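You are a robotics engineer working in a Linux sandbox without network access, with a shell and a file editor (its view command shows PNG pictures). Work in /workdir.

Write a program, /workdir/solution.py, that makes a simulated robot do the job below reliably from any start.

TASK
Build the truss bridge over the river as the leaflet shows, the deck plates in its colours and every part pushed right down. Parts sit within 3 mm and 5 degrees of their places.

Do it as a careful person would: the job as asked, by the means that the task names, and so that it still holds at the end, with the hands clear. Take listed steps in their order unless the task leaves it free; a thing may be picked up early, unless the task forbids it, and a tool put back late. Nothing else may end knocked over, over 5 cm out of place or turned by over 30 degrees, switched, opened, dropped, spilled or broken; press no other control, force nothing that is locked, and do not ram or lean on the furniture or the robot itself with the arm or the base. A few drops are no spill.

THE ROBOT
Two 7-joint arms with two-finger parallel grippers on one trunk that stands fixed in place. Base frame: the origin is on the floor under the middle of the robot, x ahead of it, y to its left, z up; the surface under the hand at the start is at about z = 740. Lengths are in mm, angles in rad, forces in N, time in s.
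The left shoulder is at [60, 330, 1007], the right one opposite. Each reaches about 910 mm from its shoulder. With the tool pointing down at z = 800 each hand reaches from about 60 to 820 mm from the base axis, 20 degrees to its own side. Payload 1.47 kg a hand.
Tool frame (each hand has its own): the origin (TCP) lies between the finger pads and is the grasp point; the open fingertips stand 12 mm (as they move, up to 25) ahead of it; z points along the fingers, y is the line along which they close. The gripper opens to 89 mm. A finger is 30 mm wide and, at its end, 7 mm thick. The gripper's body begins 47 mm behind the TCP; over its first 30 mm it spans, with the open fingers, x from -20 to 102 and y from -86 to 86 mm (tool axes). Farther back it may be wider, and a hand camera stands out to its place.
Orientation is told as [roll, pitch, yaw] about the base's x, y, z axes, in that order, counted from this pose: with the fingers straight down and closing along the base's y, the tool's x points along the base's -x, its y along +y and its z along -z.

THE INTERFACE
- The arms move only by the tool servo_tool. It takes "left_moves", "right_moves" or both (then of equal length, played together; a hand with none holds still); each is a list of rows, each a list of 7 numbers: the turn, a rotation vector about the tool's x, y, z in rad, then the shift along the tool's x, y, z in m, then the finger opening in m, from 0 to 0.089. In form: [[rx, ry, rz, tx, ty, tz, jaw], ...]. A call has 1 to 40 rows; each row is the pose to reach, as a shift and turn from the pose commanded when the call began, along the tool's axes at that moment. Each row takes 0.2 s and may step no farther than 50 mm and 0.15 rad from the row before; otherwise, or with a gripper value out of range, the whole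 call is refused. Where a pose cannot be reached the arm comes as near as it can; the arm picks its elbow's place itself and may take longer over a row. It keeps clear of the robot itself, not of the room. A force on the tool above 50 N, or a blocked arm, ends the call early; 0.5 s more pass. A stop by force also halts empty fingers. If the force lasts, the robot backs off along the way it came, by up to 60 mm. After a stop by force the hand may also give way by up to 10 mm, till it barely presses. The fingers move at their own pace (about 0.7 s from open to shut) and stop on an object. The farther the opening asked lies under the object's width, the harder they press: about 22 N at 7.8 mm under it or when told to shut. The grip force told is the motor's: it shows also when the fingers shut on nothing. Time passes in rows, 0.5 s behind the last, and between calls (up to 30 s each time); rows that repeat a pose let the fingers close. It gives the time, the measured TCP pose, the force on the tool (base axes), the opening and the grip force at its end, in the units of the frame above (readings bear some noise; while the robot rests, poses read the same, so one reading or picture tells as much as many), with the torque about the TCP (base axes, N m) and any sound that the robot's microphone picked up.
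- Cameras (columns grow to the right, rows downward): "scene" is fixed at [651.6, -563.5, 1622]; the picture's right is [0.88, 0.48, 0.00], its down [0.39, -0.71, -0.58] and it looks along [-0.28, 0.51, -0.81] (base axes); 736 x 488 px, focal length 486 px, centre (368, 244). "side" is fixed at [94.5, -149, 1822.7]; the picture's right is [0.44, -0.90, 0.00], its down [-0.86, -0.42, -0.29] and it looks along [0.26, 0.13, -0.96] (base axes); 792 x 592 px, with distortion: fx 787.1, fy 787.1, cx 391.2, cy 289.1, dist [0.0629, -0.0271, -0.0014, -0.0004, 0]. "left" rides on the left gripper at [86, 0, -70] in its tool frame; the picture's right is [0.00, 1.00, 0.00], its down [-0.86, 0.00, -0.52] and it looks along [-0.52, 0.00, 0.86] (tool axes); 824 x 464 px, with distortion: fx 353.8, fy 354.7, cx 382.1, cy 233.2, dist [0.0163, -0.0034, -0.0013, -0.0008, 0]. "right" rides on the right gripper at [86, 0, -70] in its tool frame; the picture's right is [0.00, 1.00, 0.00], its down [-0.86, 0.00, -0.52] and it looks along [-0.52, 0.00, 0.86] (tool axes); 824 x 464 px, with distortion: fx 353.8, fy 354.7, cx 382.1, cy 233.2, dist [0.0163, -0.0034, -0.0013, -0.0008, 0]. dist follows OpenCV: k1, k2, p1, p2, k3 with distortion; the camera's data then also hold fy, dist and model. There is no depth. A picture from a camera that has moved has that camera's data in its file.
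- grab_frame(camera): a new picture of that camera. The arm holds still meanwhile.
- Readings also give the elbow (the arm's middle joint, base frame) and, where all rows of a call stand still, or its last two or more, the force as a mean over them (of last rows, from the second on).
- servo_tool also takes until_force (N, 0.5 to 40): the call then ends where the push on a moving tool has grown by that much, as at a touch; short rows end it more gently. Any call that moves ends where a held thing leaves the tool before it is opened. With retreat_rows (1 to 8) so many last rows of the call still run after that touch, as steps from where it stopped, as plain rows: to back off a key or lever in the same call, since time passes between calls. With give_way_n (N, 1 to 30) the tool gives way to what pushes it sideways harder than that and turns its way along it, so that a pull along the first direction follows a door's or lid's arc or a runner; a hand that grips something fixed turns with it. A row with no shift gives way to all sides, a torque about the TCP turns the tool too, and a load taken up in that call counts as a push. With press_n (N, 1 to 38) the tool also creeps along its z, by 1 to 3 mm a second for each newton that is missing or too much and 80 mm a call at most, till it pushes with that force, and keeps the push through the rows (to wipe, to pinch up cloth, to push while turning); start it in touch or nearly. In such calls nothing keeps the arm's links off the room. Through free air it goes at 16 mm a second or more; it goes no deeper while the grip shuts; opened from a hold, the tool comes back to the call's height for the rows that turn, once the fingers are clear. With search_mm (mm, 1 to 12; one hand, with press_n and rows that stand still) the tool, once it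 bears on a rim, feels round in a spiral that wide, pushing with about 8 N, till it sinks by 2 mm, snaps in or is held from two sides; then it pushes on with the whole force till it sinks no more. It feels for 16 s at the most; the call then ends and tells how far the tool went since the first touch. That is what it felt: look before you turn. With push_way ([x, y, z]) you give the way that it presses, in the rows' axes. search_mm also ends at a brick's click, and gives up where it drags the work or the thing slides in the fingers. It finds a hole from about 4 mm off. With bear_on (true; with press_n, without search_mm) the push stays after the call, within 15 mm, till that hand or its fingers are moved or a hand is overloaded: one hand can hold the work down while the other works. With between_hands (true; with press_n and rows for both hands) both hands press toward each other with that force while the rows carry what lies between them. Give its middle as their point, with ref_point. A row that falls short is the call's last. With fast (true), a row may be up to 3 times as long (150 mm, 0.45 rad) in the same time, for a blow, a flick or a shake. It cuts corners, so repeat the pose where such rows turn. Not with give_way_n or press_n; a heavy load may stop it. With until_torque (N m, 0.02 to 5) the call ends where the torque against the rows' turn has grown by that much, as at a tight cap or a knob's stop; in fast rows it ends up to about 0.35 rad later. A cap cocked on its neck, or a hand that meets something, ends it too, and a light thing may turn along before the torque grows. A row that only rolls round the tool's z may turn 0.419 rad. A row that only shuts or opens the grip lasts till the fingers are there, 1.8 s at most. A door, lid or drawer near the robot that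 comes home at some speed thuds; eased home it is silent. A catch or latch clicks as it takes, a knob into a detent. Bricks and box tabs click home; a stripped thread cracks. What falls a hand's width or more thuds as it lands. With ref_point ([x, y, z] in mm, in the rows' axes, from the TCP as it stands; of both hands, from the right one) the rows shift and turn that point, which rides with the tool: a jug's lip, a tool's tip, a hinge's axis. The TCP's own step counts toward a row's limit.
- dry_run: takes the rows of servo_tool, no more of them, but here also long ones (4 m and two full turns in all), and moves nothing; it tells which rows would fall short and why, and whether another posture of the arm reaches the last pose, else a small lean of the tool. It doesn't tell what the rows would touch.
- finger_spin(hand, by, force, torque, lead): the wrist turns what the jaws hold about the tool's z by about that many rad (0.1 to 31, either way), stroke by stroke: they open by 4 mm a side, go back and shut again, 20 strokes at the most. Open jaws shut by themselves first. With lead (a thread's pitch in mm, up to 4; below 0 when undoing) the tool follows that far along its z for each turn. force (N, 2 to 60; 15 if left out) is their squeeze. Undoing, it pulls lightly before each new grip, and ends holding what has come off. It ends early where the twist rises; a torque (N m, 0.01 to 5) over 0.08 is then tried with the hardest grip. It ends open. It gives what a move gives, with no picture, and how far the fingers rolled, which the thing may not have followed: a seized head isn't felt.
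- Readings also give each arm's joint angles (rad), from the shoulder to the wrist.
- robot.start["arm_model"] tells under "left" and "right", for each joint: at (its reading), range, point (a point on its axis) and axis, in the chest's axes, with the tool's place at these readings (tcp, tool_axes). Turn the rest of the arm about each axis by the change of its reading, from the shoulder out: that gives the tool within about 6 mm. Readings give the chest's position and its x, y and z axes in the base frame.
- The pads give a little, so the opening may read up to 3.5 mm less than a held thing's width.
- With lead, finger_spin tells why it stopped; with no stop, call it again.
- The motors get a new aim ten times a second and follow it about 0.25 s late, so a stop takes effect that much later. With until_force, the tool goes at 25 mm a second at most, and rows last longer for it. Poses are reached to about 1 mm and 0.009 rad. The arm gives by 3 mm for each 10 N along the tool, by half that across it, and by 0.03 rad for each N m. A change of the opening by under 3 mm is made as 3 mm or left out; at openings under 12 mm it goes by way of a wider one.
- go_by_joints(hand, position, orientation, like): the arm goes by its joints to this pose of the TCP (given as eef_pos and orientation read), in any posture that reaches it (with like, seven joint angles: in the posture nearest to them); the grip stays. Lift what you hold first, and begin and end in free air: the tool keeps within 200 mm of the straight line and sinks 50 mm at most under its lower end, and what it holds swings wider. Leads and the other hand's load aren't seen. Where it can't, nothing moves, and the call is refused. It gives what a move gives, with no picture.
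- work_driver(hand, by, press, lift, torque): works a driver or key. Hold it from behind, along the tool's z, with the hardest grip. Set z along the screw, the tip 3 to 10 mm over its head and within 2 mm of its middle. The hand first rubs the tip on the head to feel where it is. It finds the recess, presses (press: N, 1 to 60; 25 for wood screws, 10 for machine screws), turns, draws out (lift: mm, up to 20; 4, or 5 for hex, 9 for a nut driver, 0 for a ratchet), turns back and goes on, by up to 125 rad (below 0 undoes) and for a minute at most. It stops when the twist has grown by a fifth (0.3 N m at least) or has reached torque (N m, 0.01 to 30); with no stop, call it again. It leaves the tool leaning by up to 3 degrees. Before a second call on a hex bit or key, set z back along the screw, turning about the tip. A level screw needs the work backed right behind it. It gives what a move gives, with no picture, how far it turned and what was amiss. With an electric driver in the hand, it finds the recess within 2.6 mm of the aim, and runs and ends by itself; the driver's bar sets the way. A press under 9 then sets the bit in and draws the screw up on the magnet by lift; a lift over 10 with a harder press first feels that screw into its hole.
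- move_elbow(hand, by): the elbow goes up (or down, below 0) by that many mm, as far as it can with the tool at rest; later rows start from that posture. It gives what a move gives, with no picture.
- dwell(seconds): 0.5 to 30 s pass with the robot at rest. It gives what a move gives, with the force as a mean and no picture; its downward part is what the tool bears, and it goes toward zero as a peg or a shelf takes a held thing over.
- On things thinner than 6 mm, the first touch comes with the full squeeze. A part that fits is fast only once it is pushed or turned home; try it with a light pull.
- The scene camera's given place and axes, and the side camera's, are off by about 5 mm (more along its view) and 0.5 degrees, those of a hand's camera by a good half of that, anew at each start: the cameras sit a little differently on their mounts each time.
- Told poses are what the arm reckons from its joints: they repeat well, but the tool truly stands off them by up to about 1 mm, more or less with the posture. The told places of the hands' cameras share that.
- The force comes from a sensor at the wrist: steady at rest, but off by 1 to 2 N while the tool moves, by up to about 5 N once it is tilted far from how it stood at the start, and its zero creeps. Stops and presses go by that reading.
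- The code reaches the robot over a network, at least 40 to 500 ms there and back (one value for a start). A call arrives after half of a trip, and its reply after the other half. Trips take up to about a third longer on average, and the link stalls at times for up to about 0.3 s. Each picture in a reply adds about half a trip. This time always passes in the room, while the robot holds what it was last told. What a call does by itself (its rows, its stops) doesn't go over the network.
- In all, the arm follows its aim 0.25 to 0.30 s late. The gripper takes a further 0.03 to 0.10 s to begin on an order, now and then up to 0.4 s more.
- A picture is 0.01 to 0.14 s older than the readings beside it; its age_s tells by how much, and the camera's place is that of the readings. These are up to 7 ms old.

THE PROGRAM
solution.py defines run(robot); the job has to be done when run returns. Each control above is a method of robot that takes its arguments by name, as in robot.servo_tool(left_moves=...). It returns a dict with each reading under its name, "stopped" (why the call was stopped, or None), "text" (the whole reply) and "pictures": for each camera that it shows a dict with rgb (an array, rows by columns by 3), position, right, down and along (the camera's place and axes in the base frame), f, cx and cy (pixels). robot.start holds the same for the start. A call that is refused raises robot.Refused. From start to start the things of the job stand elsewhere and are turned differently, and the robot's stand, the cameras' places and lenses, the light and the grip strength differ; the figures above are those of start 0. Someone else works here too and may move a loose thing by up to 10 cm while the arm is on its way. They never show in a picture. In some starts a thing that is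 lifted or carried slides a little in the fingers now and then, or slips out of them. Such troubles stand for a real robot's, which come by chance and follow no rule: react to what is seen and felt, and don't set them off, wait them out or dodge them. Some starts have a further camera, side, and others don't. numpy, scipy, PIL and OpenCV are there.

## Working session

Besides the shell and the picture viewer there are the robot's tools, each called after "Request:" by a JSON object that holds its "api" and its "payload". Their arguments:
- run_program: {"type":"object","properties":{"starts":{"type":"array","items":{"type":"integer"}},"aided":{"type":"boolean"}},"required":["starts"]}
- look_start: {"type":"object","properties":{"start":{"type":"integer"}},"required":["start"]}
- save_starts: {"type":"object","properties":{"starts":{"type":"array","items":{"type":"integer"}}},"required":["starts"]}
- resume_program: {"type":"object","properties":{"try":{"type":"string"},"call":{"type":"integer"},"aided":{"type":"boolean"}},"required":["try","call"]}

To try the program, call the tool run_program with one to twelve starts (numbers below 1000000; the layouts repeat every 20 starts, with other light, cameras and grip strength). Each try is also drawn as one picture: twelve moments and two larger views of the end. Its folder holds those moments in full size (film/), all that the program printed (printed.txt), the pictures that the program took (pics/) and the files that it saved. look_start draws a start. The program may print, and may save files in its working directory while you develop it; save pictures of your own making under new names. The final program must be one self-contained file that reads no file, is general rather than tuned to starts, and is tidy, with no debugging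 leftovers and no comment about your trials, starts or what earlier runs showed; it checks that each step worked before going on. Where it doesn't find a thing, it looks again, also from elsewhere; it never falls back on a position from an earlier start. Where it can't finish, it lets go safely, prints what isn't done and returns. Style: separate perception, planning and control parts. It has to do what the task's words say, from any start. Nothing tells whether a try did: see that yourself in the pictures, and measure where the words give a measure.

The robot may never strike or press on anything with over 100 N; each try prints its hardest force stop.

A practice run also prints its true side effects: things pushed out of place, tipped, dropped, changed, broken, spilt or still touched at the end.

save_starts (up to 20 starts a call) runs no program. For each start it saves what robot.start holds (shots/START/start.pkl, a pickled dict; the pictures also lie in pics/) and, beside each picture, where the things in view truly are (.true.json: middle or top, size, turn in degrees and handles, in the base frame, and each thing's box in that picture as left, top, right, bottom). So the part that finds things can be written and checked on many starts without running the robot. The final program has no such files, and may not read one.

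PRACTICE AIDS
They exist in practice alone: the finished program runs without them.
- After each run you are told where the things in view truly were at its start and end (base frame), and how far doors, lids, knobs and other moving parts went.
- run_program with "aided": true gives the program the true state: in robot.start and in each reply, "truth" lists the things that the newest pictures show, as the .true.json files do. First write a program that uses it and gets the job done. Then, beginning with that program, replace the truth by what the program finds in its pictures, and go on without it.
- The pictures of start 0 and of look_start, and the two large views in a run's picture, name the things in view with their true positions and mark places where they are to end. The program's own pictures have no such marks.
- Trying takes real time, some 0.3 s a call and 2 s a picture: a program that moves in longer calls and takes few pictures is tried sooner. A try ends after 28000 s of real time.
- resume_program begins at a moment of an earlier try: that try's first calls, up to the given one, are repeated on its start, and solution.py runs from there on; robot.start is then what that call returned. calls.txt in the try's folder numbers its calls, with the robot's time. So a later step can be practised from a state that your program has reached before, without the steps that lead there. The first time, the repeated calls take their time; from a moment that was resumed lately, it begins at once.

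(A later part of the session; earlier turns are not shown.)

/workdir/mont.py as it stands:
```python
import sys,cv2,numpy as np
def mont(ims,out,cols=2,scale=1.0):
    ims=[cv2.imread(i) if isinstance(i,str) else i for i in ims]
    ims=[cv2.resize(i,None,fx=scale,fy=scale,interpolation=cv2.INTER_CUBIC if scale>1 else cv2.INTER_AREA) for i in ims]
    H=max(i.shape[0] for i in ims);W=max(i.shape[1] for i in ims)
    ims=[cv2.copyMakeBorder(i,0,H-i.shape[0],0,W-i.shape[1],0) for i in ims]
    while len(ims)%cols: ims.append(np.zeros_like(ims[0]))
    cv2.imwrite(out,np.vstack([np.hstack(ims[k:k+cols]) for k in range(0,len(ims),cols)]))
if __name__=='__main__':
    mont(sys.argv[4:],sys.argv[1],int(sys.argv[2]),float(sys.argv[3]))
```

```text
start 27: the program ran to its end; ended at 109 s after 59 calls; force stops 0; side effects: none; picture: runs/006_start27/film.png
truly, at the start (base frame, mm): bridge pier middle [502.0, 188.0, 780.0], turned -83.0 degrees; bridge pier middle [484.0, -151.0, 767.0], turned -59.0 degrees; pegged girder middle [269.0, 10.0, 760.0], turned -90.0 degrees; deck plate middle [484.0, -433.0, 745.0], turned -106.0 degrees; deck plate middle [275.0, 378.0, 756.0], turned -37.0 degrees; deck plate middle [395.0, 345.0, 756.0], turned -90.0 degrees; deck plate middle [561.0, -281.0, 753.0], turned -30.0 degrees; deck plate middle [325.0, -337.0, 756.0], turned 148.0 degrees; deck plate middle [650.0, 352.0, 745.0], turned -162.0 degrees; side truss middle [473.0, 10.0, 798.0], turned -90.0 degrees; side truss middle [523.0, 10.0, 798.0], turned -90.0 degrees; notched tie middle [341.0, 228.0, 759.0], turned -94.0 degrees; notched tie middle [388.0, 299.0, 759.0], turned 93.0 degrees; notched tie middle [348.0, -227.0, 759.0],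 turned -176.0 degrees; river base middle [370.0, 10.0, 758.0], turned -90.0 degrees; bridge project board middle [395.0, 10.0, 752.0], turned -90.0 degrees
truly, at the end (base frame, mm): bridge pier middle [502.0, 188.0, 780.0], turned -83.0 degrees; bridge pier middle [484.0, -151.0, 767.0], turned -59.0 degrees; pegged girder middle [269.0, 10.0, 760.0], turned -90.0 degrees; deck plate middle [484.0, -433.0, 745.0], turned -106.0 degrees; deck plate middle [275.0, 378.0, 756.0], turned -37.0 degrees; deck plate middle [395.0, 345.0, 756.0], turned -90.0 degrees; deck plate middle [561.0, -281.0, 753.0], turned -30.0 degrees; deck plate middle [325.0, -337.0, 756.0], turned 148.0 degrees; deck plate middle [650.0, 352.0, 745.0], turned -162.0 degrees; side truss middle [473.0, 10.0, 798.0], turned -90.0 degrees; side truss middle [523.0, 10.0, 798.0], turned -90.0 degrees; notched tie middle [341.0, 228.0, 759.0], turned -94.0 degrees; notched tie middle [388.0, 299.0, 759.0], turned 93.0 degrees; notched tie middle [348.0, -227.0, 759.0], turned -176.0 degrees; red plug middle [496.0, -519.0, 747.0], turned -1.0 degrees; blue plug middle [556.0, -529.0, 747.0], turned -1.0 degrees
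 -0.1] op 64.0 0.0 q [ 0.75 -1.35 -1.11  2.96 -1.08  1.42 -0.05] stop None
notched tie t 44.9 p [341.0, 227.6, 841.8] o [0.002, 0.005, -0.07] F [0.1, -0.3, 0.2] op 30.0 0.1 q [ 1.73 -1.44 -1.27  2.68 -1.24  1.59 -1.93] stop None
notched tie t 47.0 p [388.0, 298.4, 842.3] o [-0.002, 0.002, 0.054] F [0.0, -0.2, -0.4] op 30.0 0.0 q [ 1.58 -1.48 -1.31  2.58 -1.3   1.64 -2.05] stop None
deck plate t 51.2 p [394.8, 344.5, 836.1] o [0.0, -0.002, 1.571] F [0.6, -0.1, 0.2] op 64.0 0.0 q [ 1.41 -1.29 -1.35  2.58 -1.24  1.45 -0.71] stop None
bridge pier t 55.1 p [502.8, 187.7, 884.3] o [-0.004, 0.002, 0.12] F [0.1, 0.3, -0.3] op 50.0 0.1 q [ 2.15 -1.29 -1.38  2.08 -1.23  1.59 -1.9 ] stop None
deck plate t 57.8 p [650.3, 351.5, 825.6] o [0.0, -0.002, 0.314] F [0.4, 0.1, -0.3] op 64.0 0.0 q [ 2.17 -1.38 -1.58  1.6  -1.38  1.56 -2.2 ] stop None
cal0 t 66.1 p [355.8, 9.7, 915.2] o [-0.007, 0.197, 0.003] F [0.8, -0.4, -0.5] op 88.8 0.1 q [ 1.94  0.28 -1.23  2.04  0.41  1.2  -2.63] stop None
cal1 t 69.8 p [370.0, 60.1, 895.2] o [0.0, 0.096, -1.569] F [0.3, 0.0, -0.6] op 88.8 0.2 q [ 2.15  0.61 -1.44  2.07  0.79  1.06 -1.24] stop None
cal2 t 74.3 p [398.2, 10.4, 913.1] o [0.0, 0.099, -3.14] F [0.1, 0.3, -0.1] op 88.8 0.1 q [ 2.19  0.93 -1.67  2.09  0.95  1.24  0.14] stop None
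cal3 t 78.7 p [370.3, -39.9, 895.0] o [0.002, 0.098, 1.573] F [0.8, -0.1, 0.4] op 88.8 0.0 q [ 2.17  1.21 -1.78  2.16  1.06  1.54  1.55] stop None
sur0 t 85.9 p [440.2, -399.7, 1043.4] o [0.007, 0.448, -1.565] F [0.2, 0.0, -0.6] op 88.8 0.1 q [ 2.14  0.23 -2.63  2.05  0.5   1.53 -2.17] stop None
sur1 t 89.0 p [482.5, -278.2, 1022.2] o [-0.002, 0.304, -0.4] F [0.0, 0.1, -0.3] op 88.8 0.0 q [ 2.31 -0.08 -2.22  1.8   0.08  1.56 -2.66] stop None
deck plate t 91.7 p [324.4, -336.8, 835.9] o [-0.001, 0.002, -0.555] F [0.0, 0.2, -0.7] op 64.0 0.1 q [ 2.5   0.62 -2.44  2.9   0.54  0.82 -3.  ] stop None
notched tie t 94.9 p [347.8, -226.8, 842.7] o [-0.002, 0.0, -1.503] F [0.2, 0.4, -0.2] op 30.0 0.0 q [ 2.4   0.73 -2.01  2.73  0.82  0.97 -1.92] stop None
bridge pier t 98.0 p [483.3, -150.9, 858.4] o [0.0, -0.002, -2.601] F [0.4, 0.2, 0.0] op 50.0 0.2 q [ 1.74  0.82 -1.52  2.16  0.93  1.14 -0.8 ] stop None
deck plate t 101.5 p [484.3, -432.6, 825.6] o [-0.005, 0.0, -1.848] F [0.2, 0.3, -0.1] op 64.0 0.0 q [ 1.06  0.48 -1.32  2.31  0.65  0.82 -2.  ] stop None
deck plate t 105.1 p [561.5, -280.9, 842.3] o [-0.002, 0.0, -0.524] F [0.5, 0.1, -0.5] op 64.0 0.0 q [ 1.    0.46 -0.97  2.05  0.5   0.88 -2.87] stop None

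start 29: the program ran to its end; ended at 97 s after 59 calls; force stops 0; side effects: none; picture: runs/006_start29/film.png
truly, at the start (base frame, mm): bridge pier middle [603.0, 386.0, 756.0], turned 150.0 degrees; bridge pier middle [485.0, -273.0, 780.0], turned 26.0 degrees; pegged girder middle [269.0, 60.0, 760.0], turned -90.0 degrees; deck plate middle [400.0, -237.0, 756.0], turned -10.0 degrees; deck plate middle [375.0, 319.0, 756.0], turned -180.0 degrees; deck plate middle [457.0, 347.0, 756.0], turned 81.0 degrees; deck plate middle [608.0, -286.0, 745.0], turned 164.0 degrees; deck plate middle [406.0, -364.0, 745.0], turned -73.0 degrees; deck plate middle [494.0, 420.0, 756.0], turned 18.0 degrees; side truss middle [473.0, 60.0, 798.0], turned -90.0 degrees; side truss middle [523.0, 60.0, 798.0], turned -90.0 degrees; notched tie middle [331.0, 266.0, 759.0], turned 77.0 degrees; notched tie middle [297.0, 340.0, 759.0], turned -71.0 degrees; notched tie middle [285.0, -196.0, 759.0], turned -47.0 degrees; river base middle [370.0, 60.0, 758.0], turned -90.0 degrees; bridge project board middle [395.0, 60.0, 752.0], turned -90.0 degrees
truly, at the end (base frame, mm): bridge pier middle [603.0, 386.0, 756.0], turned 150.0 degrees; bridge pier middle [511.0, -261.0, 767.0], turned 6.0 degrees; pegged girder middle [269.0, 60.0, 760.0], turned -90.0 degrees; deck plate middle [400.0, -237.0, 756.0], turned -10.0 degrees; deck plate middle [375.0, 319.0, 756.0], turned -180.0 degrees; deck plate middle [457.0, 347.0, 756.0], turned 81.0 degrees; deck plate middle [608.0, -286.0, 745.0], turned 164.0 degrees; deck plate middle [406.0, -364.0, 745.0], turned -73.0 degrees; deck plate middle [494.0, 420.0, 756.0], turned 18.0 degrees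; side truss middle [473.0, 60.0, 798.0], turned -90.0 degrees; side truss middle [523.0, 60.0, 798.0], turned -90.0 degrees; notched tie middle [331.0, 266.0, 759.0], turned 77.0 degrees; notched tie middle [297.0, 340.0, 759.0], turned -71.0 degrees; notched tie middle [285.0, -196.0, 759.0], turned -47.0 degrees; red plug middle [496.0, -469.0, 747.0], turned -1.0 degrees; green plug middle [466.0, -569.0, 747.0], turned -1.0 degrees
3] F [-0.1, -0.1, 0.1] op 30.0 0.1 q [ 1.18 -1.66 -1.19  2.87 -1.22  1.76 -1.9 ] stop None
notched tie t 39.0 p [331.7, 266.4, 842.8] o [0.0, -0.003, 2.92] F [0.3, 0.1, 0.3] op 30.0 0.1 q [ 1.27 -0.9  -1.1   2.8  -0.91  1.09  0.7 ] stop None
deck plate t 40.7 p [374.9, 319.4, 836.0] o [0.002, -0.002, 3.14] F [-0.1, -0.3, 0.1] op 63.9 0.0 q [ 1.25 -0.83 -1.25  2.69 -0.94  1.04  0.74] stop None
deck plate t 45.0 p [456.6, 347.0, 836.7] o [0.002, 0.0, 1.411] F [0.1, -0.3, 0.3] op 63.9 0.0 q [ 1.58 -1.13 -1.46  2.38 -1.18  1.34 -0.94] stop None
deck plate t 48.1 p [494.5, 419.2, 835.9] o [0.003, -0.002, 0.309] F [0.1, 0.1, 0.3] op 63.9 0.2 q [ 1.58 -1.32 -1.47  2.2  -1.31  1.51 -2.18] stop None
bridge pier t 50.7 p [603.5, 386.1, 847.1] o [0.003, -0.002, 1.047] F [-0.1, 0.3, -0.2] op 50.1 0.0 q [ 1.98 -1.21 -1.61  1.79 -1.23  1.46 -1.5 ] stop None
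cal0 t 57.5 p [356.0, 60.1, 914.6] o [0.0, 0.201, 0.0] F [0.2, 0.2, 0.4] op 88.8 0.2 q [ 0.85  0.22  0.01  1.91  0.16  1.15 -2.36] stop None
cal1 t 61.0 p [369.7, 109.6, 894.0] o [0.0, 0.099, -1.571] F [0.1, 0.1, 0.3] op 88.8 0.1 q [ 1.08  0.25 -0.15  1.97  0.13  0.85 -0.72] stop None
cal2 t 64.2 p [398.5, 60.5, 912.2] o [-0.001, 0.101, 3.142] F [0.1, 0.2, -0.1] op 88.8 0.1 q [ 1.19  0.18 -0.32  2.02 -0.03  0.89  0.9 ] stop None
cal3 t 67.5 p [369.4, 9.6, 894.0] o [0.002, 0.103, 1.573] F [0.3, 0.2, 0.0] op 88.8 0.1 q [ 1.36  0.12 -0.51  2.12 -0.01  1.    2.42] stop None
sur0 t 74.1 p [440.2, -348.9, 1042.7] o [-0.002, 0.448, -1.569] F [0.1, 1.0, 0.0] op 88.8 0.1 q [ 1.38 -1.18 -1.07  2.1  -0.58  1.53 -1.04] stop None
sur1 t 76.8 p [482.2, -228.6, 1021.2] o [-0.004, 0.3, -0.401] F [0.3, 0.1, 0.6] op 88.8 0.1 q [ 2.12 -1.06 -1.28  1.73 -0.72  1.84 -1.84] stop None
notched tie t 81.0 p [285.0, -196.4, 842.4] o [0.0, -0.002, -2.39] F [0.3, 0.2, 0.1] op 29.7 0.1 q [ 1.33 -0.77 -0.89  2.88 -0.72  0.95  0.33] stop None
deck plate t 86.1 p [399.5, -236.8, 836.4] o [0.0, -0.002, -0.173] F [0.1, 0.0, 0.2] op 63.6 0.0 q [ 1.73 -1.11 -1.39  2.54 -1.16  1.3  -1.86] stop None
deck plate t 89.1 p [405.6, -364.3, 825.4] o [-0.002, 0.002, -1.271] F [0.2, 0.0, 0.1] op 63.6 0.0 q [ 1.35 -1.05 -1.42  2.56 -1.14  1.22 -1.14] stop None
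bridge pier t 91.0 p [485.2, -273.1, 883.9] o [-0.004, -0.005, -1.114] F [0.1, 0.2, 0.3] op 49.5 0.1 q [ 1.8  -0.92 -1.44  2.24 -0.98  1.28 -1.18] stop None
deck plate t 93.5 p [607.8, -285.3, 824.2] o [0.0, 0.0, -0.276] F [0.2, 0.3, -0.1] op 63.6 0.2 q [ 2.18 -1.15 -1.72  1.8  -1.18  1.34 -2.1 ] stop None

start 31: the program ran to its end; ended at 101 s after 59 calls; force stops 0; side effects: none; picture: runs/006_start31/film.png
truly, at the start (base frame, mm): bridge pier middle [498.0, 320.0, 780.0], turned 175.0 degrees; bridge pier middle [432.0, -183.0, 780.0], turned -35.0 degrees; pegged girder middle [419.0, 60.0, 760.0], turned -90.0 degrees; deck plate middle [517.0, -257.0, 756.0], turned 35.0 degrees; deck plate middle [435.0, 377.0, 756.0], turned -2.0 degrees; deck plate middle [571.0, 370.0, 756.0], turned 89.0 degrees; deck plate middle [672.0, -309.0, 756.0], turned -10.0 degrees; deck plate middle [408.0, -322.0, 756.0], turned 168.0 degrees; deck plate middle [806.0, 300.0, 745.0], turned 0.0 degrees; side truss middle [623.0, 60.0, 798.0], turned -90.0 degrees; side truss middle [673.0, 60.0, 798.0], turned -90.0 degrees; notched tie middle [568.0, 435.0, 759.0], turned 127.0 degrees; notched tie middle [655.0, 411.0, 759.0], turned 34.0 degrees; notched tie middle [561.0, -374.0, 748.0], turned -112.0 degrees; red plug middle [646.0, -468.0, 747.0], turned -1.0 degrees; blue plug middle [706.0, -478.0, 747.0], turned -1.0 degrees
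truly, at the end (base frame, mm): bridge pier middle [498.0, 320.0, 780.0], turned 175.0 degrees; bridge pier middle [432.0, -183.0, 780.0], turned -35.0 degrees; pegged girder middle [419.0, 60.0, 760.0], turned -90.0 degrees; deck plate middle [517.0, -257.0, 756.0], turned 35.0 degrees; deck plate middle [435.0, 377.0, 756.0], turned -2.0 degrees; deck plate middle [571.0, 370.0, 756.0], turned 89.0 degrees; deck plate middle [672.0, -309.0, 756.0], turned -10.0 degrees; deck plate middle [408.0, -322.0, 756.0], turned 168.0 degrees; deck plate middle [806.0, 300.0, 745.0], turned 0.0 degrees; side truss middle [623.0, 60.0, 798.0], turned -90.0 degrees; side truss middle [673.0, 60.0, 798.0], turned -90.0 degrees; notched tie middle [568.0, 435.0, 759.0], turned 127.0 degrees; notched tie middle [655.0, 411.0, 759.0], turned 34.0 degrees; notched tie middle [561.0, -374.0, 748.0], turned -112.0 degrees; red plug middle [646.0, -468.0, 747.0], turned -1.0 degrees; green plug middle [616.0, -569.0, 747.0], turned -1.0 degrees
0.0 q [ 1.04 -0.2  -1.18  2.54 -0.29  0.7   0.06] stop None
bridge pier t 40.6 p [497.5, 319.2, 883.8] o [0.003, 0.0, 1.482] F [0.5, -0.1, 0.0] op 50.0 0.1 q [ 1.66 -0.42 -1.56  2.26 -0.52  0.96 -1.24] stop None
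notched tie t 43.0 p [568.3, 433.7, 841.6] o [0.002, 0.003, 0.642] F [0.3, -0.2, -0.4] op 30.0 0.0 q [ 1.86 -0.8  -1.87  1.95 -0.88  1.1  -2.12] stop None
deck plate t 46.5 p [570.8, 370.4, 836.0] o [0.002, -0.002, 1.548] F [0.5, 0.1, 0.2] op 64.0 0.2 q [ 2.05 -0.64 -2.01  2.   -0.72  0.97 -1.18] stop None
notched tie t 49.7 p [655.3, 410.9, 842.1] o [0.003, 0.002, 2.164] F [0.2, 0.3, 0.2] op 30.0 0.1 q [ 2.32 -0.8  -2.23  1.59 -0.68  1.11 -0.71] stop None
deck plate t 52.8 p [735.8, 298.9, 825.8] o [-0.002, -0.002, 3.14] F [0.5, 0.1, 0.1] op 64.0 0.0 q [ 2.81 -0.99 -2.46  1.12 -0.6   1.22  0.31] stop None
cal0 t 61.6 p [505.5, 59.7, 914.1] o [0.002, 0.203, 0.004] F [-0.2, -0.2, -0.2] op 88.8 0.0 q [-1.92 -0.76  2.28  1.31  0.64  1.5  -2.79] stop None
cal1 t 65.0 p [520.0, 109.9, 894.0] o [-0.004, 0.096, -1.572] F [-0.2, -0.1, 0.2] op 88.8 0.0 q [-1.7  -0.9   2.04  1.41  0.9   1.3  -1.28] stop None
cal2 t 68.4 p [547.6, 60.0, 912.7] o [0.002, 0.103, -3.14] F [-0.6, 0.1, -0.2] op 88.8 0.0 q [-1.6  -1.03  1.77  1.46  0.99  1.36  0.17] stop None
cal3 t 71.8 p [519.2, 9.1, 894.5] o [0.003, 0.103, 1.571] F [-0.1, 0.1, -0.3] op 88.8 0.1 q [-1.54 -1.17  1.61  1.56  1.06  1.55  1.62] stop None
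sur0 t 78.5 p [589.5, -349.1, 1043.1] o [-0.001, 0.454, -1.571] F [-0.3, 0.5, -0.3] op 88.8 0.0 q [-2.49 -0.44  2.    1.54  0.8   1.65 -2.09] stop None
sur1 t 81.3 p [631.8, -229.0, 1021.5] o [-0.003, 0.3, -0.4] F [-0.5, 0.1, 0.1] op 88.8 0.0 q [-2.66 -0.82  2.3   0.83  0.67  1.96 -2.83] stop None
deck plate t 83.9 p [406.8, -322.7, 846.5] o [0.004, 0.002, -0.209] F [-0.2, -0.1, -0.1] op 64.0 0.1 q [-2.13  0.38  2.13  2.63 -0.46  0.78 -2.57] stop None
bridge pier t 88.3 p [431.8, -182.8, 884.8] o [0.004, -0.002, -2.183] F [-0.2, -0.2, -0.3] op 50.0 0.1 q [-2.25  0.13  2.63  2.42 -0.09  0.84 -0.51] stop None
deck plate t 90.1 p [516.6, -257.8, 836.0] o [0.002, 0.0, -2.529] F [-0.2, -0.2, -0.1] op 64.0 0.1 q [-2.38 -0.2   2.53  2.24  0.17  0.74 -0.58] stop None
notched tie t 94.8 p [560.3, -375.2, 831.4] o [-0.002, 0.002, -0.388] F [-0.1, -0.1, -0.1] op 30.0 0.1 q [-2.65 -0.35  2.53  2.08  0.28  0.79 -3.04] stop None
deck plate t 97.2 p [671.8, -309.7, 836.8] o [-0.002, 0.004, -0.18] F [0.0, 0.1, 0.2] op 64.0 0.1 q [-2.87 -0.64  2.84  1.56  0.21  0.98 -3.06] stop None

start 34: the program ran to its end; ended at 115 s after 61 calls; force stops 0; side effects: none; picture: runs/006_start34/film.png
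truly, at the start (base frame, mm): bridge pier middle [470.0, 195.0, 782.0], turned -90.0 degrees; bridge pier middle [391.0, -307.0, 780.0], turned 25.0 degrees; pegged girder middle [253.0, 9.0, 760.0], turned 85.0 degrees; deck plate middle [389.0, -466.0, 745.0], turned -142.0 degrees; deck plate middle [305.0, 295.0, 756.0], turned -90.0 degrees; deck plate middle [390.0, 311.0, 756.0], turned 6.0 degrees; deck plate middle [543.0, -355.0, 756.0], turned 54.0 degrees; deck plate middle [295.0, -336.0, 756.0], turned 38.0 degrees; deck plate middle [455.0, 300.0, 756.0], turned 171.0 degrees; side truss middle [473.0, -40.0, 798.0], turned -90.0 degrees; side truss middle [523.0, -40.0, 798.0], turned -90.0 degrees; notched tie middle [577.0, 287.0, 746.0], turned -179.0 degrees; notched tie middle [307.0, 195.0, 759.0], turned -45.0 degrees; notched tie middle [286.0, -250.0, 759.0], turned 116.0 degrees; river base middle [370.0, -40.0, 758.0], turned -90.0 degrees; bridge project board middle [395.0, -40.0, 752.0], turned -90.0 degrees
truly, at the end (base frame, mm): bridge pier middle [470.0, 195.0, 782.0], turned -90.0 degrees; bridge pier middle [391.0, -307.0, 780.0], turned 25.0 degrees; pegged girder middle [253.0, 9.0, 760.0], turned 85.0 degrees; deck plate middle [389.0, -466.0, 745.0], turned -142.0 degrees; deck plate middle [305.0, 295.0, 756.0], turned -90.0 degrees; deck plate middle [390.0, 311.0, 756.0], turned 6.0 degrees; deck plate middle [543.0, -355.0, 756.0], turned 54.0 degrees; deck plate middle [295.0, -336.0, 756.0], turned 38.0 degrees; deck plate middle [455.0, 300.0, 756.0], turned 171.0 degrees; side truss middle [473.0, -40.0, 798.0], turned -90.0 degrees; side truss middle [523.0, -40.0, 798.0], turned -90.0 degrees; notched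 tie middle [577.0, 287.0, 746.0], turned -179.0 degrees; notched tie middle [307.0, 195.0, 759.0], turned -45.0 degrees; notched tie middle [286.0, -250.0, 759.0], turned 116.0 degrees; red plug middle [496.0, -569.0, 747.0], turned -1.0 degrees; folded blue t-shirt middle [580.0, 500.0, 771.0], turned -89.0 degrees
0.3] op 63.9 0.1 q [ 1.17 -1.14 -1.13  2.88 -1.03  1.27 -0.65] stop None
notched tie t 49.8 p [306.9, 195.1, 842.2] o [0.005, -0.002, 0.785] F [-0.4, -0.4, 0.2] op 29.9 0.1 q [ 1.65 -1.06 -1.18  2.77 -1.03  1.23 -1.07] stop None
deck plate t 52.6 p [390.0, 310.9, 835.9] o [0.003, 0.0, 0.103] F [-0.1, 0.2, 0.0] op 63.9 0.0 q [ 1.5  -1.31 -1.34  2.6  -1.24  1.47 -2.07] stop None
deck plate t 58.8 p [455.1, 300.0, 836.2] o [0.0, -0.001, 2.987] F [0.0, 0.1, 0.0] op 63.9 0.1 q [ 1.63 -0.64 -1.53  2.43 -0.83  0.94  0.53] stop None
bridge pier t 64.5 p [469.7, 195.1, 886.7] o [-0.004, 0.004, 0.0] F [-0.1, 0.2, 0.2] op 49.9 0.0 q [ 2.03 -1.15 -1.38  2.21 -1.12  1.46 -2.03] stop None
notched tie t 68.3 p [576.8, 286.6, 826.7] o [0.002, 0.0, 1.59] F [-0.1, 0.2, 0.0] op 29.9 0.1 q [ 2.1  -1.02 -1.74  1.94 -1.1   1.24 -0.78] stop None
cal0 t 75.4 p [356.3, -40.0, 914.9] o [0.0, 0.202, 0.002] F [0.2, -0.1, 0.6] op 88.8 0.0 q [-0.88 -0.22  1.53  2.17  0.37  1.18 -2.69] stop None
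cal1 t 79.0 p [370.4, 9.7, 894.3] o [0.002, 0.105, -1.573] F [0.2, -0.2, -0.2] op 88.8 0.0 q [-0.87 -0.68  1.52  2.21  0.89  1.1  -1.4 ] stop None
cal2 t 82.5 p [398.4, -40.3, 912.6] o [0.0, 0.1, 3.142] F [-0.2, -0.1, 0.4] op 88.8 0.0 q [-0.92 -1.03  1.36  2.21  1.02  1.3  -0.01] stop None
cal3 t 86.1 p [370.3, -90.6, 894.2] o [-0.002, 0.099, 1.569] F [-0.1, -0.1, 0.4] op 88.8 0.0 q [-0.98 -1.31  1.29  2.28  1.09  1.59  1.41] stop None
sur0 t 93.2 p [440.4, -450.3, 1043.0] o [0.0, 0.448, -1.567] F [0.1, -0.2, 0.1] op 88.8 0.1 q [-0.97 -0.12  0.41  1.96  0.42  1.56 -2.21] stop None
sur1 t 96.1 p [482.7, -328.2, 1021.2] o [-0.002, 0.302, -0.402] F [0.3, -0.4, 0.2] op 88.8 0.2 q [-0.67  0.06  0.63  1.8   0.07  1.58 -2.78] stop None
notched tie t 101.1 p [285.4, -250.2, 841.7] o [-0.002, 0.0, -2.686] F [0.5, -0.2, 0.5] op 29.7 0.1 q [-0.59 -1.09  1.03  2.92  0.95  1.21 -0.84] stop None
deck plate t 103.2 p [295.0, -335.6, 836.2] o [-0.003, -0.003, -2.478] F [0.2, -0.1, 0.3] op 63.7 0.1 q [-0.75 -0.88  0.86  2.96  0.76  1.01 -1.25] stop None
deck plate t 106.2 p [389.4, -466.0, 825.3] o [0.004, 0.004, -2.477] F [0.3, 0.3, 0.6] op 63.7 0.1 q [-1.34 -0.21  0.98  2.63  0.29  0.65 -1.27] stop None
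bridge pier t 109.5 p [391.1, -306.5, 883.7] o [-0.002, -0.003, -1.136] F [0.0, -0.5, 0.5] op 49.7 0.2 q [-0.72 -0.49  0.79  2.63  0.43  0.92 -2.27] stop None
deck plate t 112.5 p [543.4, -354.2, 835.6] o [0.0, 0.001, -2.201] F [0.1, 0.0, 0.1] op 63.7 0.0 q [-0.96  0.39  0.95  2.14 -0.43  0.81 -0.68] stop None

start 35: the program ran to its end; ended at 106 s after 60 calls; force stops 0; side effects: none; picture: runs/006_start35/film.png
truly, at the start (base frame, mm): bridge pier middle [396.0, 274.0, 781.0], turned 130.0 degrees; bridge pier middle [560.0, -375.0, 756.0], turned 89.0 degrees; pegged girder middle [269.0, 60.0, 760.0], turned -90.0 degrees; deck plate middle [323.0, -165.0, 756.0], turned -82.0 degrees; deck plate middle [283.0, 407.0, 756.0], turned -134.0 degrees; deck plate middle [358.0, 360.0, 756.0], turned 71.0 degrees; deck plate middle [380.0, -314.0, 756.0], turned 172.0 degrees; deck plate middle [272.0, -393.0, 745.0], turned 119.0 degrees; deck plate middle [470.0, 419.0, 756.0], turned 4.0 degrees; side truss middle [473.0, 60.0, 798.0], turned -90.0 degrees; side truss middle [523.0, 60.0, 798.0], turned -90.0 degrees; notched tie middle [527.0, 344.0, 759.0], turned 72.0 degrees; notched tie middle [292.0, 275.0, 759.0], turned -99.0 degrees; notched tie middle [233.0, -244.0, 757.0], turned -138.0 degrees; river base middle [370.0, 60.0, 758.0], turned -90.0 degrees; bridge project board middle [395.0, 60.0, 752.0], turned -90.0 degrees
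truly, at the end (base frame, mm): bridge pier middle [396.0, 274.0, 781.0], turned 130.0 degrees; bridge pier middle [560.0, -375.0, 756.0], turned 89.0 degrees; pegged girder middle [269.0, 60.0, 760.0], turned -90.0 degrees; deck plate middle [323.0, -165.0, 756.0], turned -82.0 degrees; deck plate middle [283.0, 407.0, 756.0], turned -134.0 degrees; deck plate middle [358.0, 360.0, 756.0], turned 71.0 degrees; deck plate middle [380.0, -314.0, 756.0], turned 172.0 degrees; deck plate middle [272.0, -393.0, 745.0], turned 119.0 degrees; deck plate middle [470.0, 419.0, 756.0], turned 4.0 degrees; side truss middle [473.0, 60.0, 798.0], turned -90.0 degrees; side truss middle [523.0, 60.0, 798.0], turned -90.0 degrees; notched tie middle [527.0, 344.0, 759.0], turned 72.0 degrees; notched tie middle [292.0, 275.0, 759.0], turned -99.0 degrees; notched tie middle [233.0, -244.0, 757.0], turned -138.0 degrees; red plug middle [496.0, -469.0, 747.0], turned -1.0 degrees; green plug middle [466.0, -569.0, 747.0], turned -1.0 degrees
] F [0.1, 0.2, 0.4] op 64.0 0.0 q [ 0.72 -1.32 -1.15  2.91 -1.11  1.42 -1.83] stop None
notched tie t 40.2 p [292.1, 274.4, 842.8] o [0.002, 0.005, -0.155] F [-0.2, 0.0, 0.1] op 30.0 0.1 q [ 1.27 -1.25 -1.11  2.9  -1.05  1.37 -2.25] stop None
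deck plate t 44.1 p [358.0, 360.1, 835.8] o [0.003, 0.002, 1.241] F [0.1, 0.1, 0.2] op 64.0 0.1 q [ 1.09 -0.94 -1.24  2.73 -1.    1.12 -1.25] stop None
bridge pier t 46.5 p [396.4, 273.9, 886.2] o [0.004, -0.002, 0.7] F [0.1, 0.1, -0.2] op 50.0 0.1 q [ 1.45 -0.88 -1.18  2.54 -0.87  1.21 -1.58] stop None
deck plate t 51.7 p [470.1, 419.0, 836.1] o [-0.002, -0.002, -3.07] F [0.1, 0.1, 0.3] op 64.0 0.1 q [ 1.53 -0.29 -1.74  2.39 -0.43  0.75  0.18] stop None
notched tie t 54.0 p [527.2, 343.8, 842.2] o [0.0, -0.005, 2.828] F [0.3, 0.4, 0.4] op 30.0 0.1 q [ 1.98 -0.44 -1.95  2.19 -0.55  0.86  0.05] stop None
cal0 t 62.1 p [356.3, 60.3, 914.2] o [0.0, 0.201, 0.0] F [0.3, -0.3, 0.1] op 88.8 0.1 q [ 1.07  0.22 -0.24  1.91  0.22  1.16 -2.4 ] stop None
cal1 t 65.7 p [369.8, 109.5, 894.4] o [0.0, 0.099, -1.571] F [-0.2, -0.1, 0.0] op 88.8 0.1 q [ 1.35  0.27 -0.44  1.97  0.23  0.86 -0.79] stop None
cal2 t 69.2 p [398.8, 59.8, 912.9] o [0.0, 0.103, -3.142] F [0.1, 0.1, 0.4] op 88.8 0.1 q [ 1.55  0.21 -0.7   2.02  0.08  0.89  0.82] stop None
cal3 t 73.0 p [370.1, 10.0, 894.2] o [0.002, 0.101, 1.571] F [-0.1, -0.1, 0.4] op 88.8 0.1 q [ 1.72  0.17 -0.89  2.11  0.08  1.    2.35] stop None
sur0 t 79.8 p [439.8, -349.7, 1042.6] o [0.003, 0.454, -1.572] F [0.5, 0.6, -0.2] op 88.8 0.1 q [ 1.53 -1.43 -1.    2.08 -0.77  1.7  -0.86] stop None
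sur1 t 82.8 p [482.2, -229.0, 1021.8] o [0.0, 0.3, -0.398] F [0.1, -0.3, -0.1] op 88.8 0.0 q [ 2.21 -1.26 -1.15  1.7  -0.87  1.99 -1.72] stop None
notched tie t 85.6 p [232.3, -244.0, 849.5] o [-0.007, 0.0, -0.838] F [0.1, -0.3, 0.7] op 29.6 0.2 q [ 1.44 -1.6  -1.04  3.   -1.05  1.67 -0.98] stop None
deck plate t 87.9 p [271.8, -393.3, 825.2] o [-0.002, 0.002, -1.063] F [0.0, 0.0, 0.1] op 63.6 0.0 q [ 0.83 -1.67 -1.24  2.94 -1.27  1.73 -1.44] stop None
deck plate t 90.9 p [322.4, -165.0, 836.2] o [-0.004, 0.0, -1.428] F [0.3, 0.0, 0.3] op 63.6 0.1 q [ 1.82 -0.97 -1.28  2.69 -1.04  1.16 -0.38] stop None
deck plate t 94.6 p [379.3, -313.8, 836.1] o [0.001, 0.0, -0.14] F [0.0, 0.0, 0.3] op 63.6 0.0 q [ 1.49 -1.44 -1.32  2.62 -1.28  1.57 -2.02] stop None
bridge pier t 102.1 p [559.8, -375.3, 846.7] o [0.002, 0.002, 3.126] F [0.2, 0.1, 0.2] op 49.6 0.0 q [ 1.87 -0.93 -1.71  2.   -1.02  1.21  0.59] stop None

start 36: the program ran to its end; ended at 110 s after 59 calls; force stops 0; side effects: none; picture: runs/006_start36/film.png
truly, at the start (base frame, mm): bridge pier middle [620.0, 245.0, 782.0], turned -90.0 degrees; bridge pier middle [674.0, -191.0, 780.0], turned -165.0 degrees; pegged girder middle [398.0, -3.0, 760.0], turned -96.0 degrees; deck plate middle [547.0, -292.0, 756.0], turned -130.0 degrees; deck plate middle [439.0, 369.0, 756.0], turned 51.0 degrees; deck plate middle [545.0, 345.0, 756.0], turned -90.0 degrees; deck plate middle [632.0, -426.0, 745.0], turned 10.0 degrees; deck plate middle [384.0, -309.0, 754.0], turned -156.0 degrees; deck plate middle [786.0, 326.0, 745.0], turned -71.0 degrees; side truss middle [623.0, 10.0, 798.0], turned -90.0 degrees; side truss middle [673.0, 10.0, 798.0], turned -90.0 degrees; notched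 tie middle [470.0, 228.0, 759.0], turned -90.0 degrees; notched tie middle [635.0, 318.0, 759.0], turned -132.0 degrees; notched tie middle [367.0, -212.0, 746.0], turned 8.0 degrees; river base middle [520.0, 10.0, 758.0], turned -90.0 degrees; bridge project board middle [545.0, 10.0, 752.0], turned -90.0 degrees
truly, at the end (base frame, mm): bridge pier middle [620.0, 245.0, 782.0], turned -90.0 degrees; bridge pier middle [674.0, -191.0, 780.0], turned -165.0 degrees; pegged girder middle [398.0, -3.0, 760.0], turned -96.0 degrees; deck plate middle [547.0, -292.0, 756.0], turned -130.0 degrees; deck plate middle [439.0, 369.0, 756.0], turned 51.0 degrees; deck plate middle [545.0, 345.0, 756.0], turned -90.0 degrees; deck plate middle [632.0, -426.0, 745.0], turned 10.0 degrees; deck plate middle [384.0, -309.0, 754.0], turned -156.0 degrees; deck plate middle [786.0, 326.0, 745.0], turned -71.0 degrees; side truss middle [623.0, 10.0, 798.0], turned -90.0 degrees; side truss middle [673.0, 10.0, 798.0], turned -90.0 degrees; notched tie middle [470.0, 228.0, 759.0], turned -90.0 degrees; notched tie middle [635.0, 318.0, 759.0], turned -132.0 degrees; notched tie middle [367.0, -212.0, 746.0], turned 8.0 degrees; red plug middle [646.0, -518.0, 747.0], turned -1.0 degrees; green plug middle [616.0, -619.0, 747.0], turned -1.0 degrees
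[ 1.12 -0.21 -1.24  2.53 -0.3   0.7  -2.13] stop None
notched tie t 41.1 p [470.1, 227.0, 842.0] o [-0.004, 0.0, 0.001] F [0.2, -0.2, -0.4] op 30.1 0.1 q [ 1.52  0.14 -1.27  2.39  0.21  0.72 -3.05] stop None
deck plate t 45.2 p [545.4, 344.8, 835.2] o [0.005, -0.002, 1.574] F [0.4, 0.0, -0.3] op 64.0 0.1 q [ 1.03  0.52 -1.13  2.12  0.61  0.89 -2.03] stop None
bridge pier t 49.2 p [620.1, 244.8, 886.1] o [-0.002, 0.001, -0.002] F [0.3, 0.3, -0.1] op 50.0 0.1 q [ 0.34  0.41 -0.22  1.75  0.11  0.99 -3.06] stop None
notched tie t 54.2 p [635.6, 317.9, 841.9] o [0.0, 0.002, 2.412] F [0.1, -0.2, -0.3] op 30.1 0.0 q [ 0.52  0.57 -0.6   1.74  0.38  0.95 -0.96] stop None
deck plate t 56.8 p [715.8, 325.7, 825.2] o [0.002, -0.003, 1.899] F [0.2, 0.3, -0.3] op 64.0 0.0 q [ 0.31  0.84 -0.46  1.29  0.38  1.09 -1.43] stop None
cal0 t 66.7 p [506.0, 9.0, 914.5] o [-0.004, 0.203, -0.004] F [0.2, -0.3, 0.3] op 88.9 0.0 q [ 1.15  0.6  -0.74  1.5   0.49  1.4  -2.8 ] stop None
cal1 t 70.3 p [519.4, 60.3, 894.3] o [0.003, 0.098, -1.567] F [0.0, 0.3, 0.2] op 88.9 0.1 q [ 1.44  0.72 -1.01  1.61  0.74  1.16 -1.33] stop None
cal2 t 74.0 p [547.9, 10.2, 912.9] o [-0.002, 0.098, 3.138] F [0.2, 0.1, 0.1] op 88.9 0.0 q [ 1.56  0.88 -1.32  1.63  0.87  1.24  0.12] stop None
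cal3 t 77.6 p [519.2, -40.7, 894.6] o [-0.001, 0.101, 1.571] F [0.0, 0.1, 0.2] op 88.9 0.1 q [ 1.63  1.08 -1.52  1.72  0.99  1.46  1.54] stop None
sur0 t 84.6 p [589.9, -398.7, 1042.1] o [-0.002, 0.448, -1.564] F [0.1, 0.6, -0.1] op 88.9 0.1 q [ 0.44  0.46 -1.01  1.46  0.76  1.69 -2.15] stop None
sur1 t 87.6 p [632.2, -278.8, 1021.7] o [0.003, 0.302, -0.402] F [-0.2, 0.1, 0.2] op 88.9 0.0 q [ 0.36  0.76 -0.7   0.88  0.54  1.92 -2.88] stop None
notched tie t 91.0 p [365.7, -212.6, 826.7] o [-0.003, -0.002, -1.428] F [0.1, -0.1, 0.4] op 29.7 0.1 q [ 1.08 -0.29 -0.76  2.72 -0.32  0.67 -1.11] stop None
deck plate t 95.5 p [383.9, -308.8, 843.9] o [-0.003, 0.002, -2.723] F [0.0, -0.2, 0.1] op 63.7 0.1 q [ 0.68 -0.34 -0.65  2.72 -0.3   0.73 -0.12] stop None
deck plate t 98.1 p [546.4, -291.5, 835.7] o [-0.005, -0.005, -2.272] F [-0.1, 0.2, 0.1] op 63.7 0.0 q [ 0.76  0.32 -0.71  2.13  0.29  0.79 -1.  ] stop None
deck plate t 101.2 p [631.5, -425.7, 825.2] o [0.004, -0.002, -2.967] F [0.2, -0.4, 0.3] op 63.7 0.1 q [ 0.45  0.67 -0.74  1.72  0.53  0.96 -0.67] stop None
bridge pier t 106.2 p [673.8, -190.7, 884.1] o [-0.002, -0.003, -1.309] F [-0.2, -0.1, 0.0] op 49.7 0.1 q [ 0.52  0.66 -0.4   1.41  0.26  1.13 -1.76] stop None

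start 38: the program ran to its end; ended at 123 s after 60 calls; force stops 0; side effects: none; picture: runs/006_start38/film.png
truly, at the start (base frame, mm): bridge pier middle [636.0, 359.0, 769.0], turned 19.0 degrees; bridge pier middle [303.0, -290.0, 780.0], turned -19.0 degrees; pegged girder middle [319.0, 60.0, 760.0], turned -90.0 degrees; deck plate middle [419.0, -403.0, 745.0], turned -177.0 degrees; deck plate middle [347.0, 329.0, 756.0], turned 43.0 degrees; deck plate middle [439.0, 421.0, 756.0], turned -177.0 degrees; deck plate middle [533.0, -311.0, 756.0], turned -52.0 degrees; deck plate middle [318.0, -163.0, 756.0], turned -140.0 degrees; deck plate middle [562.0, 373.0, 756.0], turned 168.0 degrees; side truss middle [523.0, 60.0, 798.0], turned -90.0 degrees; side truss middle [573.0, 60.0, 798.0], turned -90.0 degrees; notched tie middle [541.0, 246.0, 759.0], turned 52.0 degrees; notched tie middle [451.0, 341.0, 759.0], turned -80.0 degrees; notched tie middle [408.0, -175.0, 759.0], turned 28.0 degrees; bridge leaflet middle [723.0, 69.0, 873.0], turned -88.0 degrees; bridge project board middle [445.0, 60.0, 752.0], turned -90.0 degrees
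truly, at the end (base frame, mm): bridge pier middle [636.0, 359.0, 769.0], turned 19.0 degrees; bridge pier middle [303.0, -290.0, 780.0], turned -19.0 degrees; pegged girder middle [319.0, 60.0, 760.0], turned -90.0 degrees; deck plate middle [419.0, -403.0, 745.0], turned -177.0 degrees; deck plate middle [347.0, 329.0, 756.0], turned 43.0 degrees; deck plate middle [439.0, 421.0, 756.0], turned -177.0 degrees; deck plate middle [533.0, -311.0, 756.0], turned -52.0 degrees; deck plate middle [318.0, -163.0, 756.0], turned -140.0 degrees; deck plate middle [562.0, 373.0, 756.0], turned 168.0 degrees; side truss middle [523.0, 60.0, 798.0], turned -90.0 degrees; side truss middle [573.0, 60.0, 798.0], turned -90.0 degrees; notched tie middle [541.0, 246.0, 759.0], turned 52.0 degrees; notched tie middle [451.0, 341.0, 759.0], turned -80.0 degrees; notched tie middle [408.0, -175.0, 759.0], turned 28.0 degrees; red plug middle [546.0, -469.0, 747.0], turned -1.0 degrees; green plug middle [516.0, -569.0, 747.0], turned -1.0 degrees
.0 0.0 q [ 2.57  0.49 -2.5   2.84  0.42  0.75 -2.7 ] stop None
deck plate t 47.0 p [439.5, 420.3, 836.5] o [0.0, -0.003, -3.086] F [0.2, -0.2, 0.1] op 64.0 0.0 q [ 1.54  0.2  -1.77  2.5   0.3   0.71 -0.41] stop None
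notched tie t 54.5 p [451.0, 340.7, 842.3] o [0.0, 0.007, 0.175] F [0.1, 0.0, -0.2] op 30.0 0.1 q [ 2.59  0.06 -2.61  2.5   0.05  0.7  -3.03] stop None
notched tie t 60.3 p [540.5, 246.3, 841.8] o [0.004, -0.002, 2.48] F [0.2, 0.1, -0.2] op 30.0 0.0 q [ 2.63 -0.3  -2.43  2.13 -0.27  0.8  -0.3 ] stop None
deck plate t 63.0 p [561.9, 372.9, 836.0] o [0.0, -0.003, 2.931] F [-0.1, 0.0, -0.2] op 64.0 0.1 q [ 2.47 -0.35 -2.52  2.07 -0.28  0.8  -0.1 ] stop None
bridge pier t 66.5 p [636.0, 358.6, 872.9] o [0.002, -0.002, 1.902] F [0.0, 0.0, 0.2] op 50.1 0.2 q [ 2.49 -0.57 -2.41  1.7  -0.43  1.04 -1.01] stop None
cal0 t 75.0 p [406.1, 60.4, 914.7] o [-0.005, 0.197, 0.0] F [-0.6, -0.2, -0.3] op 88.8 0.1 q [ 1.28  0.38 -0.58  1.74  0.35  1.25 -2.56] stop None
cal1 t 79.0 p [420.3, 109.3, 894.5] o [-0.004, 0.099, -1.573] F [-0.3, -0.1, -0.1] op 88.8 0.0 q [ 1.56  0.47 -0.8   1.81  0.49  0.98 -1.02] stop None
cal2 t 83.1 p [448.3, 59.5, 912.5] o [0.0, 0.099, 3.14] F [-0.7, 0.2, 0.0] op 88.8 0.1 q [ 1.83  0.6  -1.21  1.85  0.58  1.04  0.42] stop None
cal3 t 87.0 p [419.7, 10.0, 894.3] o [0.002, 0.101, 1.572] F [-0.1, -0.6, 0.1] op 88.8 0.0 q [ 1.97  0.84 -1.47  1.92  0.79  1.29  1.79] stop None
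sur0 t 94.5 p [489.5, -349.9, 1042.9] o [0.0, 0.45, -1.569] F [-0.5, -0.1, -0.4] op 88.8 0.1 q [ 2.31  0.12 -2.62  1.96  0.49  1.44 -1.99] stop None
sur1 t 97.9 p [532.9, -228.5, 1021.4] o [0.005, 0.3, -0.402] F [-0.3, -0.2, -0.3] op 88.8 0.0 q [ 2.59 -0.32 -2.32  1.57 -0.04  1.59 -2.46] stop None
bridge pier t 101.6 p [302.3, -290.0, 883.2] o [0.0, 0.003, -1.904] F [-0.4, -0.1, -0.1] op 50.1 0.1 q [ 2.6   0.92 -2.43  2.87  0.61  1.14 -1.58] stop None
deck plate t 104.6 p [317.7, -163.4, 836.0] o [-0.002, 0.002, -2.441] F [-0.1, -0.3, 0.3] op 64.0 0.1 q [ 2.53  0.87 -1.91  2.71  0.97  1.06 -0.85] stop None
notched tie t 108.6 p [407.8, -174.1, 842.3] o [-0.002, 0.0, -1.082] F [-0.4, -0.2, -0.2] op 30.0 0.0 q [ 2.3   0.28 -1.86  2.52  0.39  0.74 -1.94] stop None
deck plate t 114.0 p [419.1, -403.2, 824.9] o [-0.003, 0.0, -3.086] F [-0.4, 0.3, -0.1] op 64.0 0.1 q [ 1.57  0.42 -1.74  2.57  0.63  0.76 -0.73] stop None
deck plate t 120.1 p [532.5, -310.7, 835.9] o [0.0, 0.004, -0.908] F [-0.4, 0.1, -0.1] op 64.0 0.0 q [ 2.08 -0.46 -1.99  2.17 -0.57  0.85 -1.78] stop None
```

```bash
cd /workdir; ls runs; df -h /workdir | tail -1; du -sh runs
```

```text
002_start1
003_start0
004_start0
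005_start4
006_start20
006_start21
006_start23
006_start25
006_start26
006_start27
006_start29
006_start31
006_start34
006_start35
006_start36
006_start38
/dev/vda        252G  2.3G   79G   3% /
721M	runs
```

```bash
cd /workdir
python3 -c "
import pickle,numpy as np
for s in range(20):
    st=pickle.load(open(f'shots/{s}/start.pkl','rb')); print(s,np.round(st['left_joint angles'],1),np.round(st['right_joint angles'],1))
" | awk 'NR%1==0' | cut -c1-100 | sed -n '1,7p;11,12p;15p'
cat > t.py <<'E'
import pickle,cv2,numpy as np,re
from mont import mont
ims=[]
for s in (25,31,36):
    L=pickle.load(open(f'runs/006_start{s}/log.pkl','rb'))
    P={(t,c):p for t,c,p,r,tr in L}
    ims+=[P[k]['rgb'][...,::-1] for k in (('first','left'),('sur0','left'),('sur1','right'))]
mont(ims,'v/a.png',3,0.65)
E
python3 t.py
```

```text
0 [ 0.7 -0.2 -0.2  2.1 -0.   1.3 -2.6] [ 1.4 -0.6 -0.8  2.  -0.4  1.5 -2.4]
1 [ 0.7 -0.2 -0.2  2.2 -0.   1.2 -2.7] [ 1.5 -0.3 -0.9  2.  -0.3  1.4 -2.4]
2 [ 1.1 -0.5 -0.6  2.1 -0.3  1.5 -2.5] [ 1.5 -0.3 -0.9  2.1 -0.3  1.2 -2.5]
3 [ 0.7 -0.2 -0.   2.  -0.   1.4 -2.5] [-1.  -0.6  0.8  2.2  0.5  1.4  2.7]
4 [ 0.7 -0.3 -0.3  2.1 -0.1  1.4 -2.7] [ 1.1 -0.6 -0.4  2.1 -0.2  1.5 -2.4]
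5 [ 1.6 -0.5 -1.2  2.1 -0.5  1.3 -2.5] [ 0.7 -0.1 -0.2  2.1 -0.   1.2 -2.6]
6 [ 0.6 -0.2  0.1  1.9  0.   1.4 -2.4] [-1.1 -0.7  0.8  2.1  0.5  1.5  2.7]
10 [ 0.6 -0.1  0.1  1.8  0.   1.5 -2.4] [ 1.2 -0.8 -0.7  2.2 -0.5  1.6 -2.4]
11 [ 0.6 -0.5 -0.3  2.2 -0.1  1.4 -2.8] [ 0.9 -0.2 -0.4  2.1 -0.1  1.2 -2.6]
14 [ 0.6 -0.2  0.1  1.9  0.   1.4 -2.4] [-1.5  0.6  1.8  1.9 -0.6  1.4 -2.7]
```

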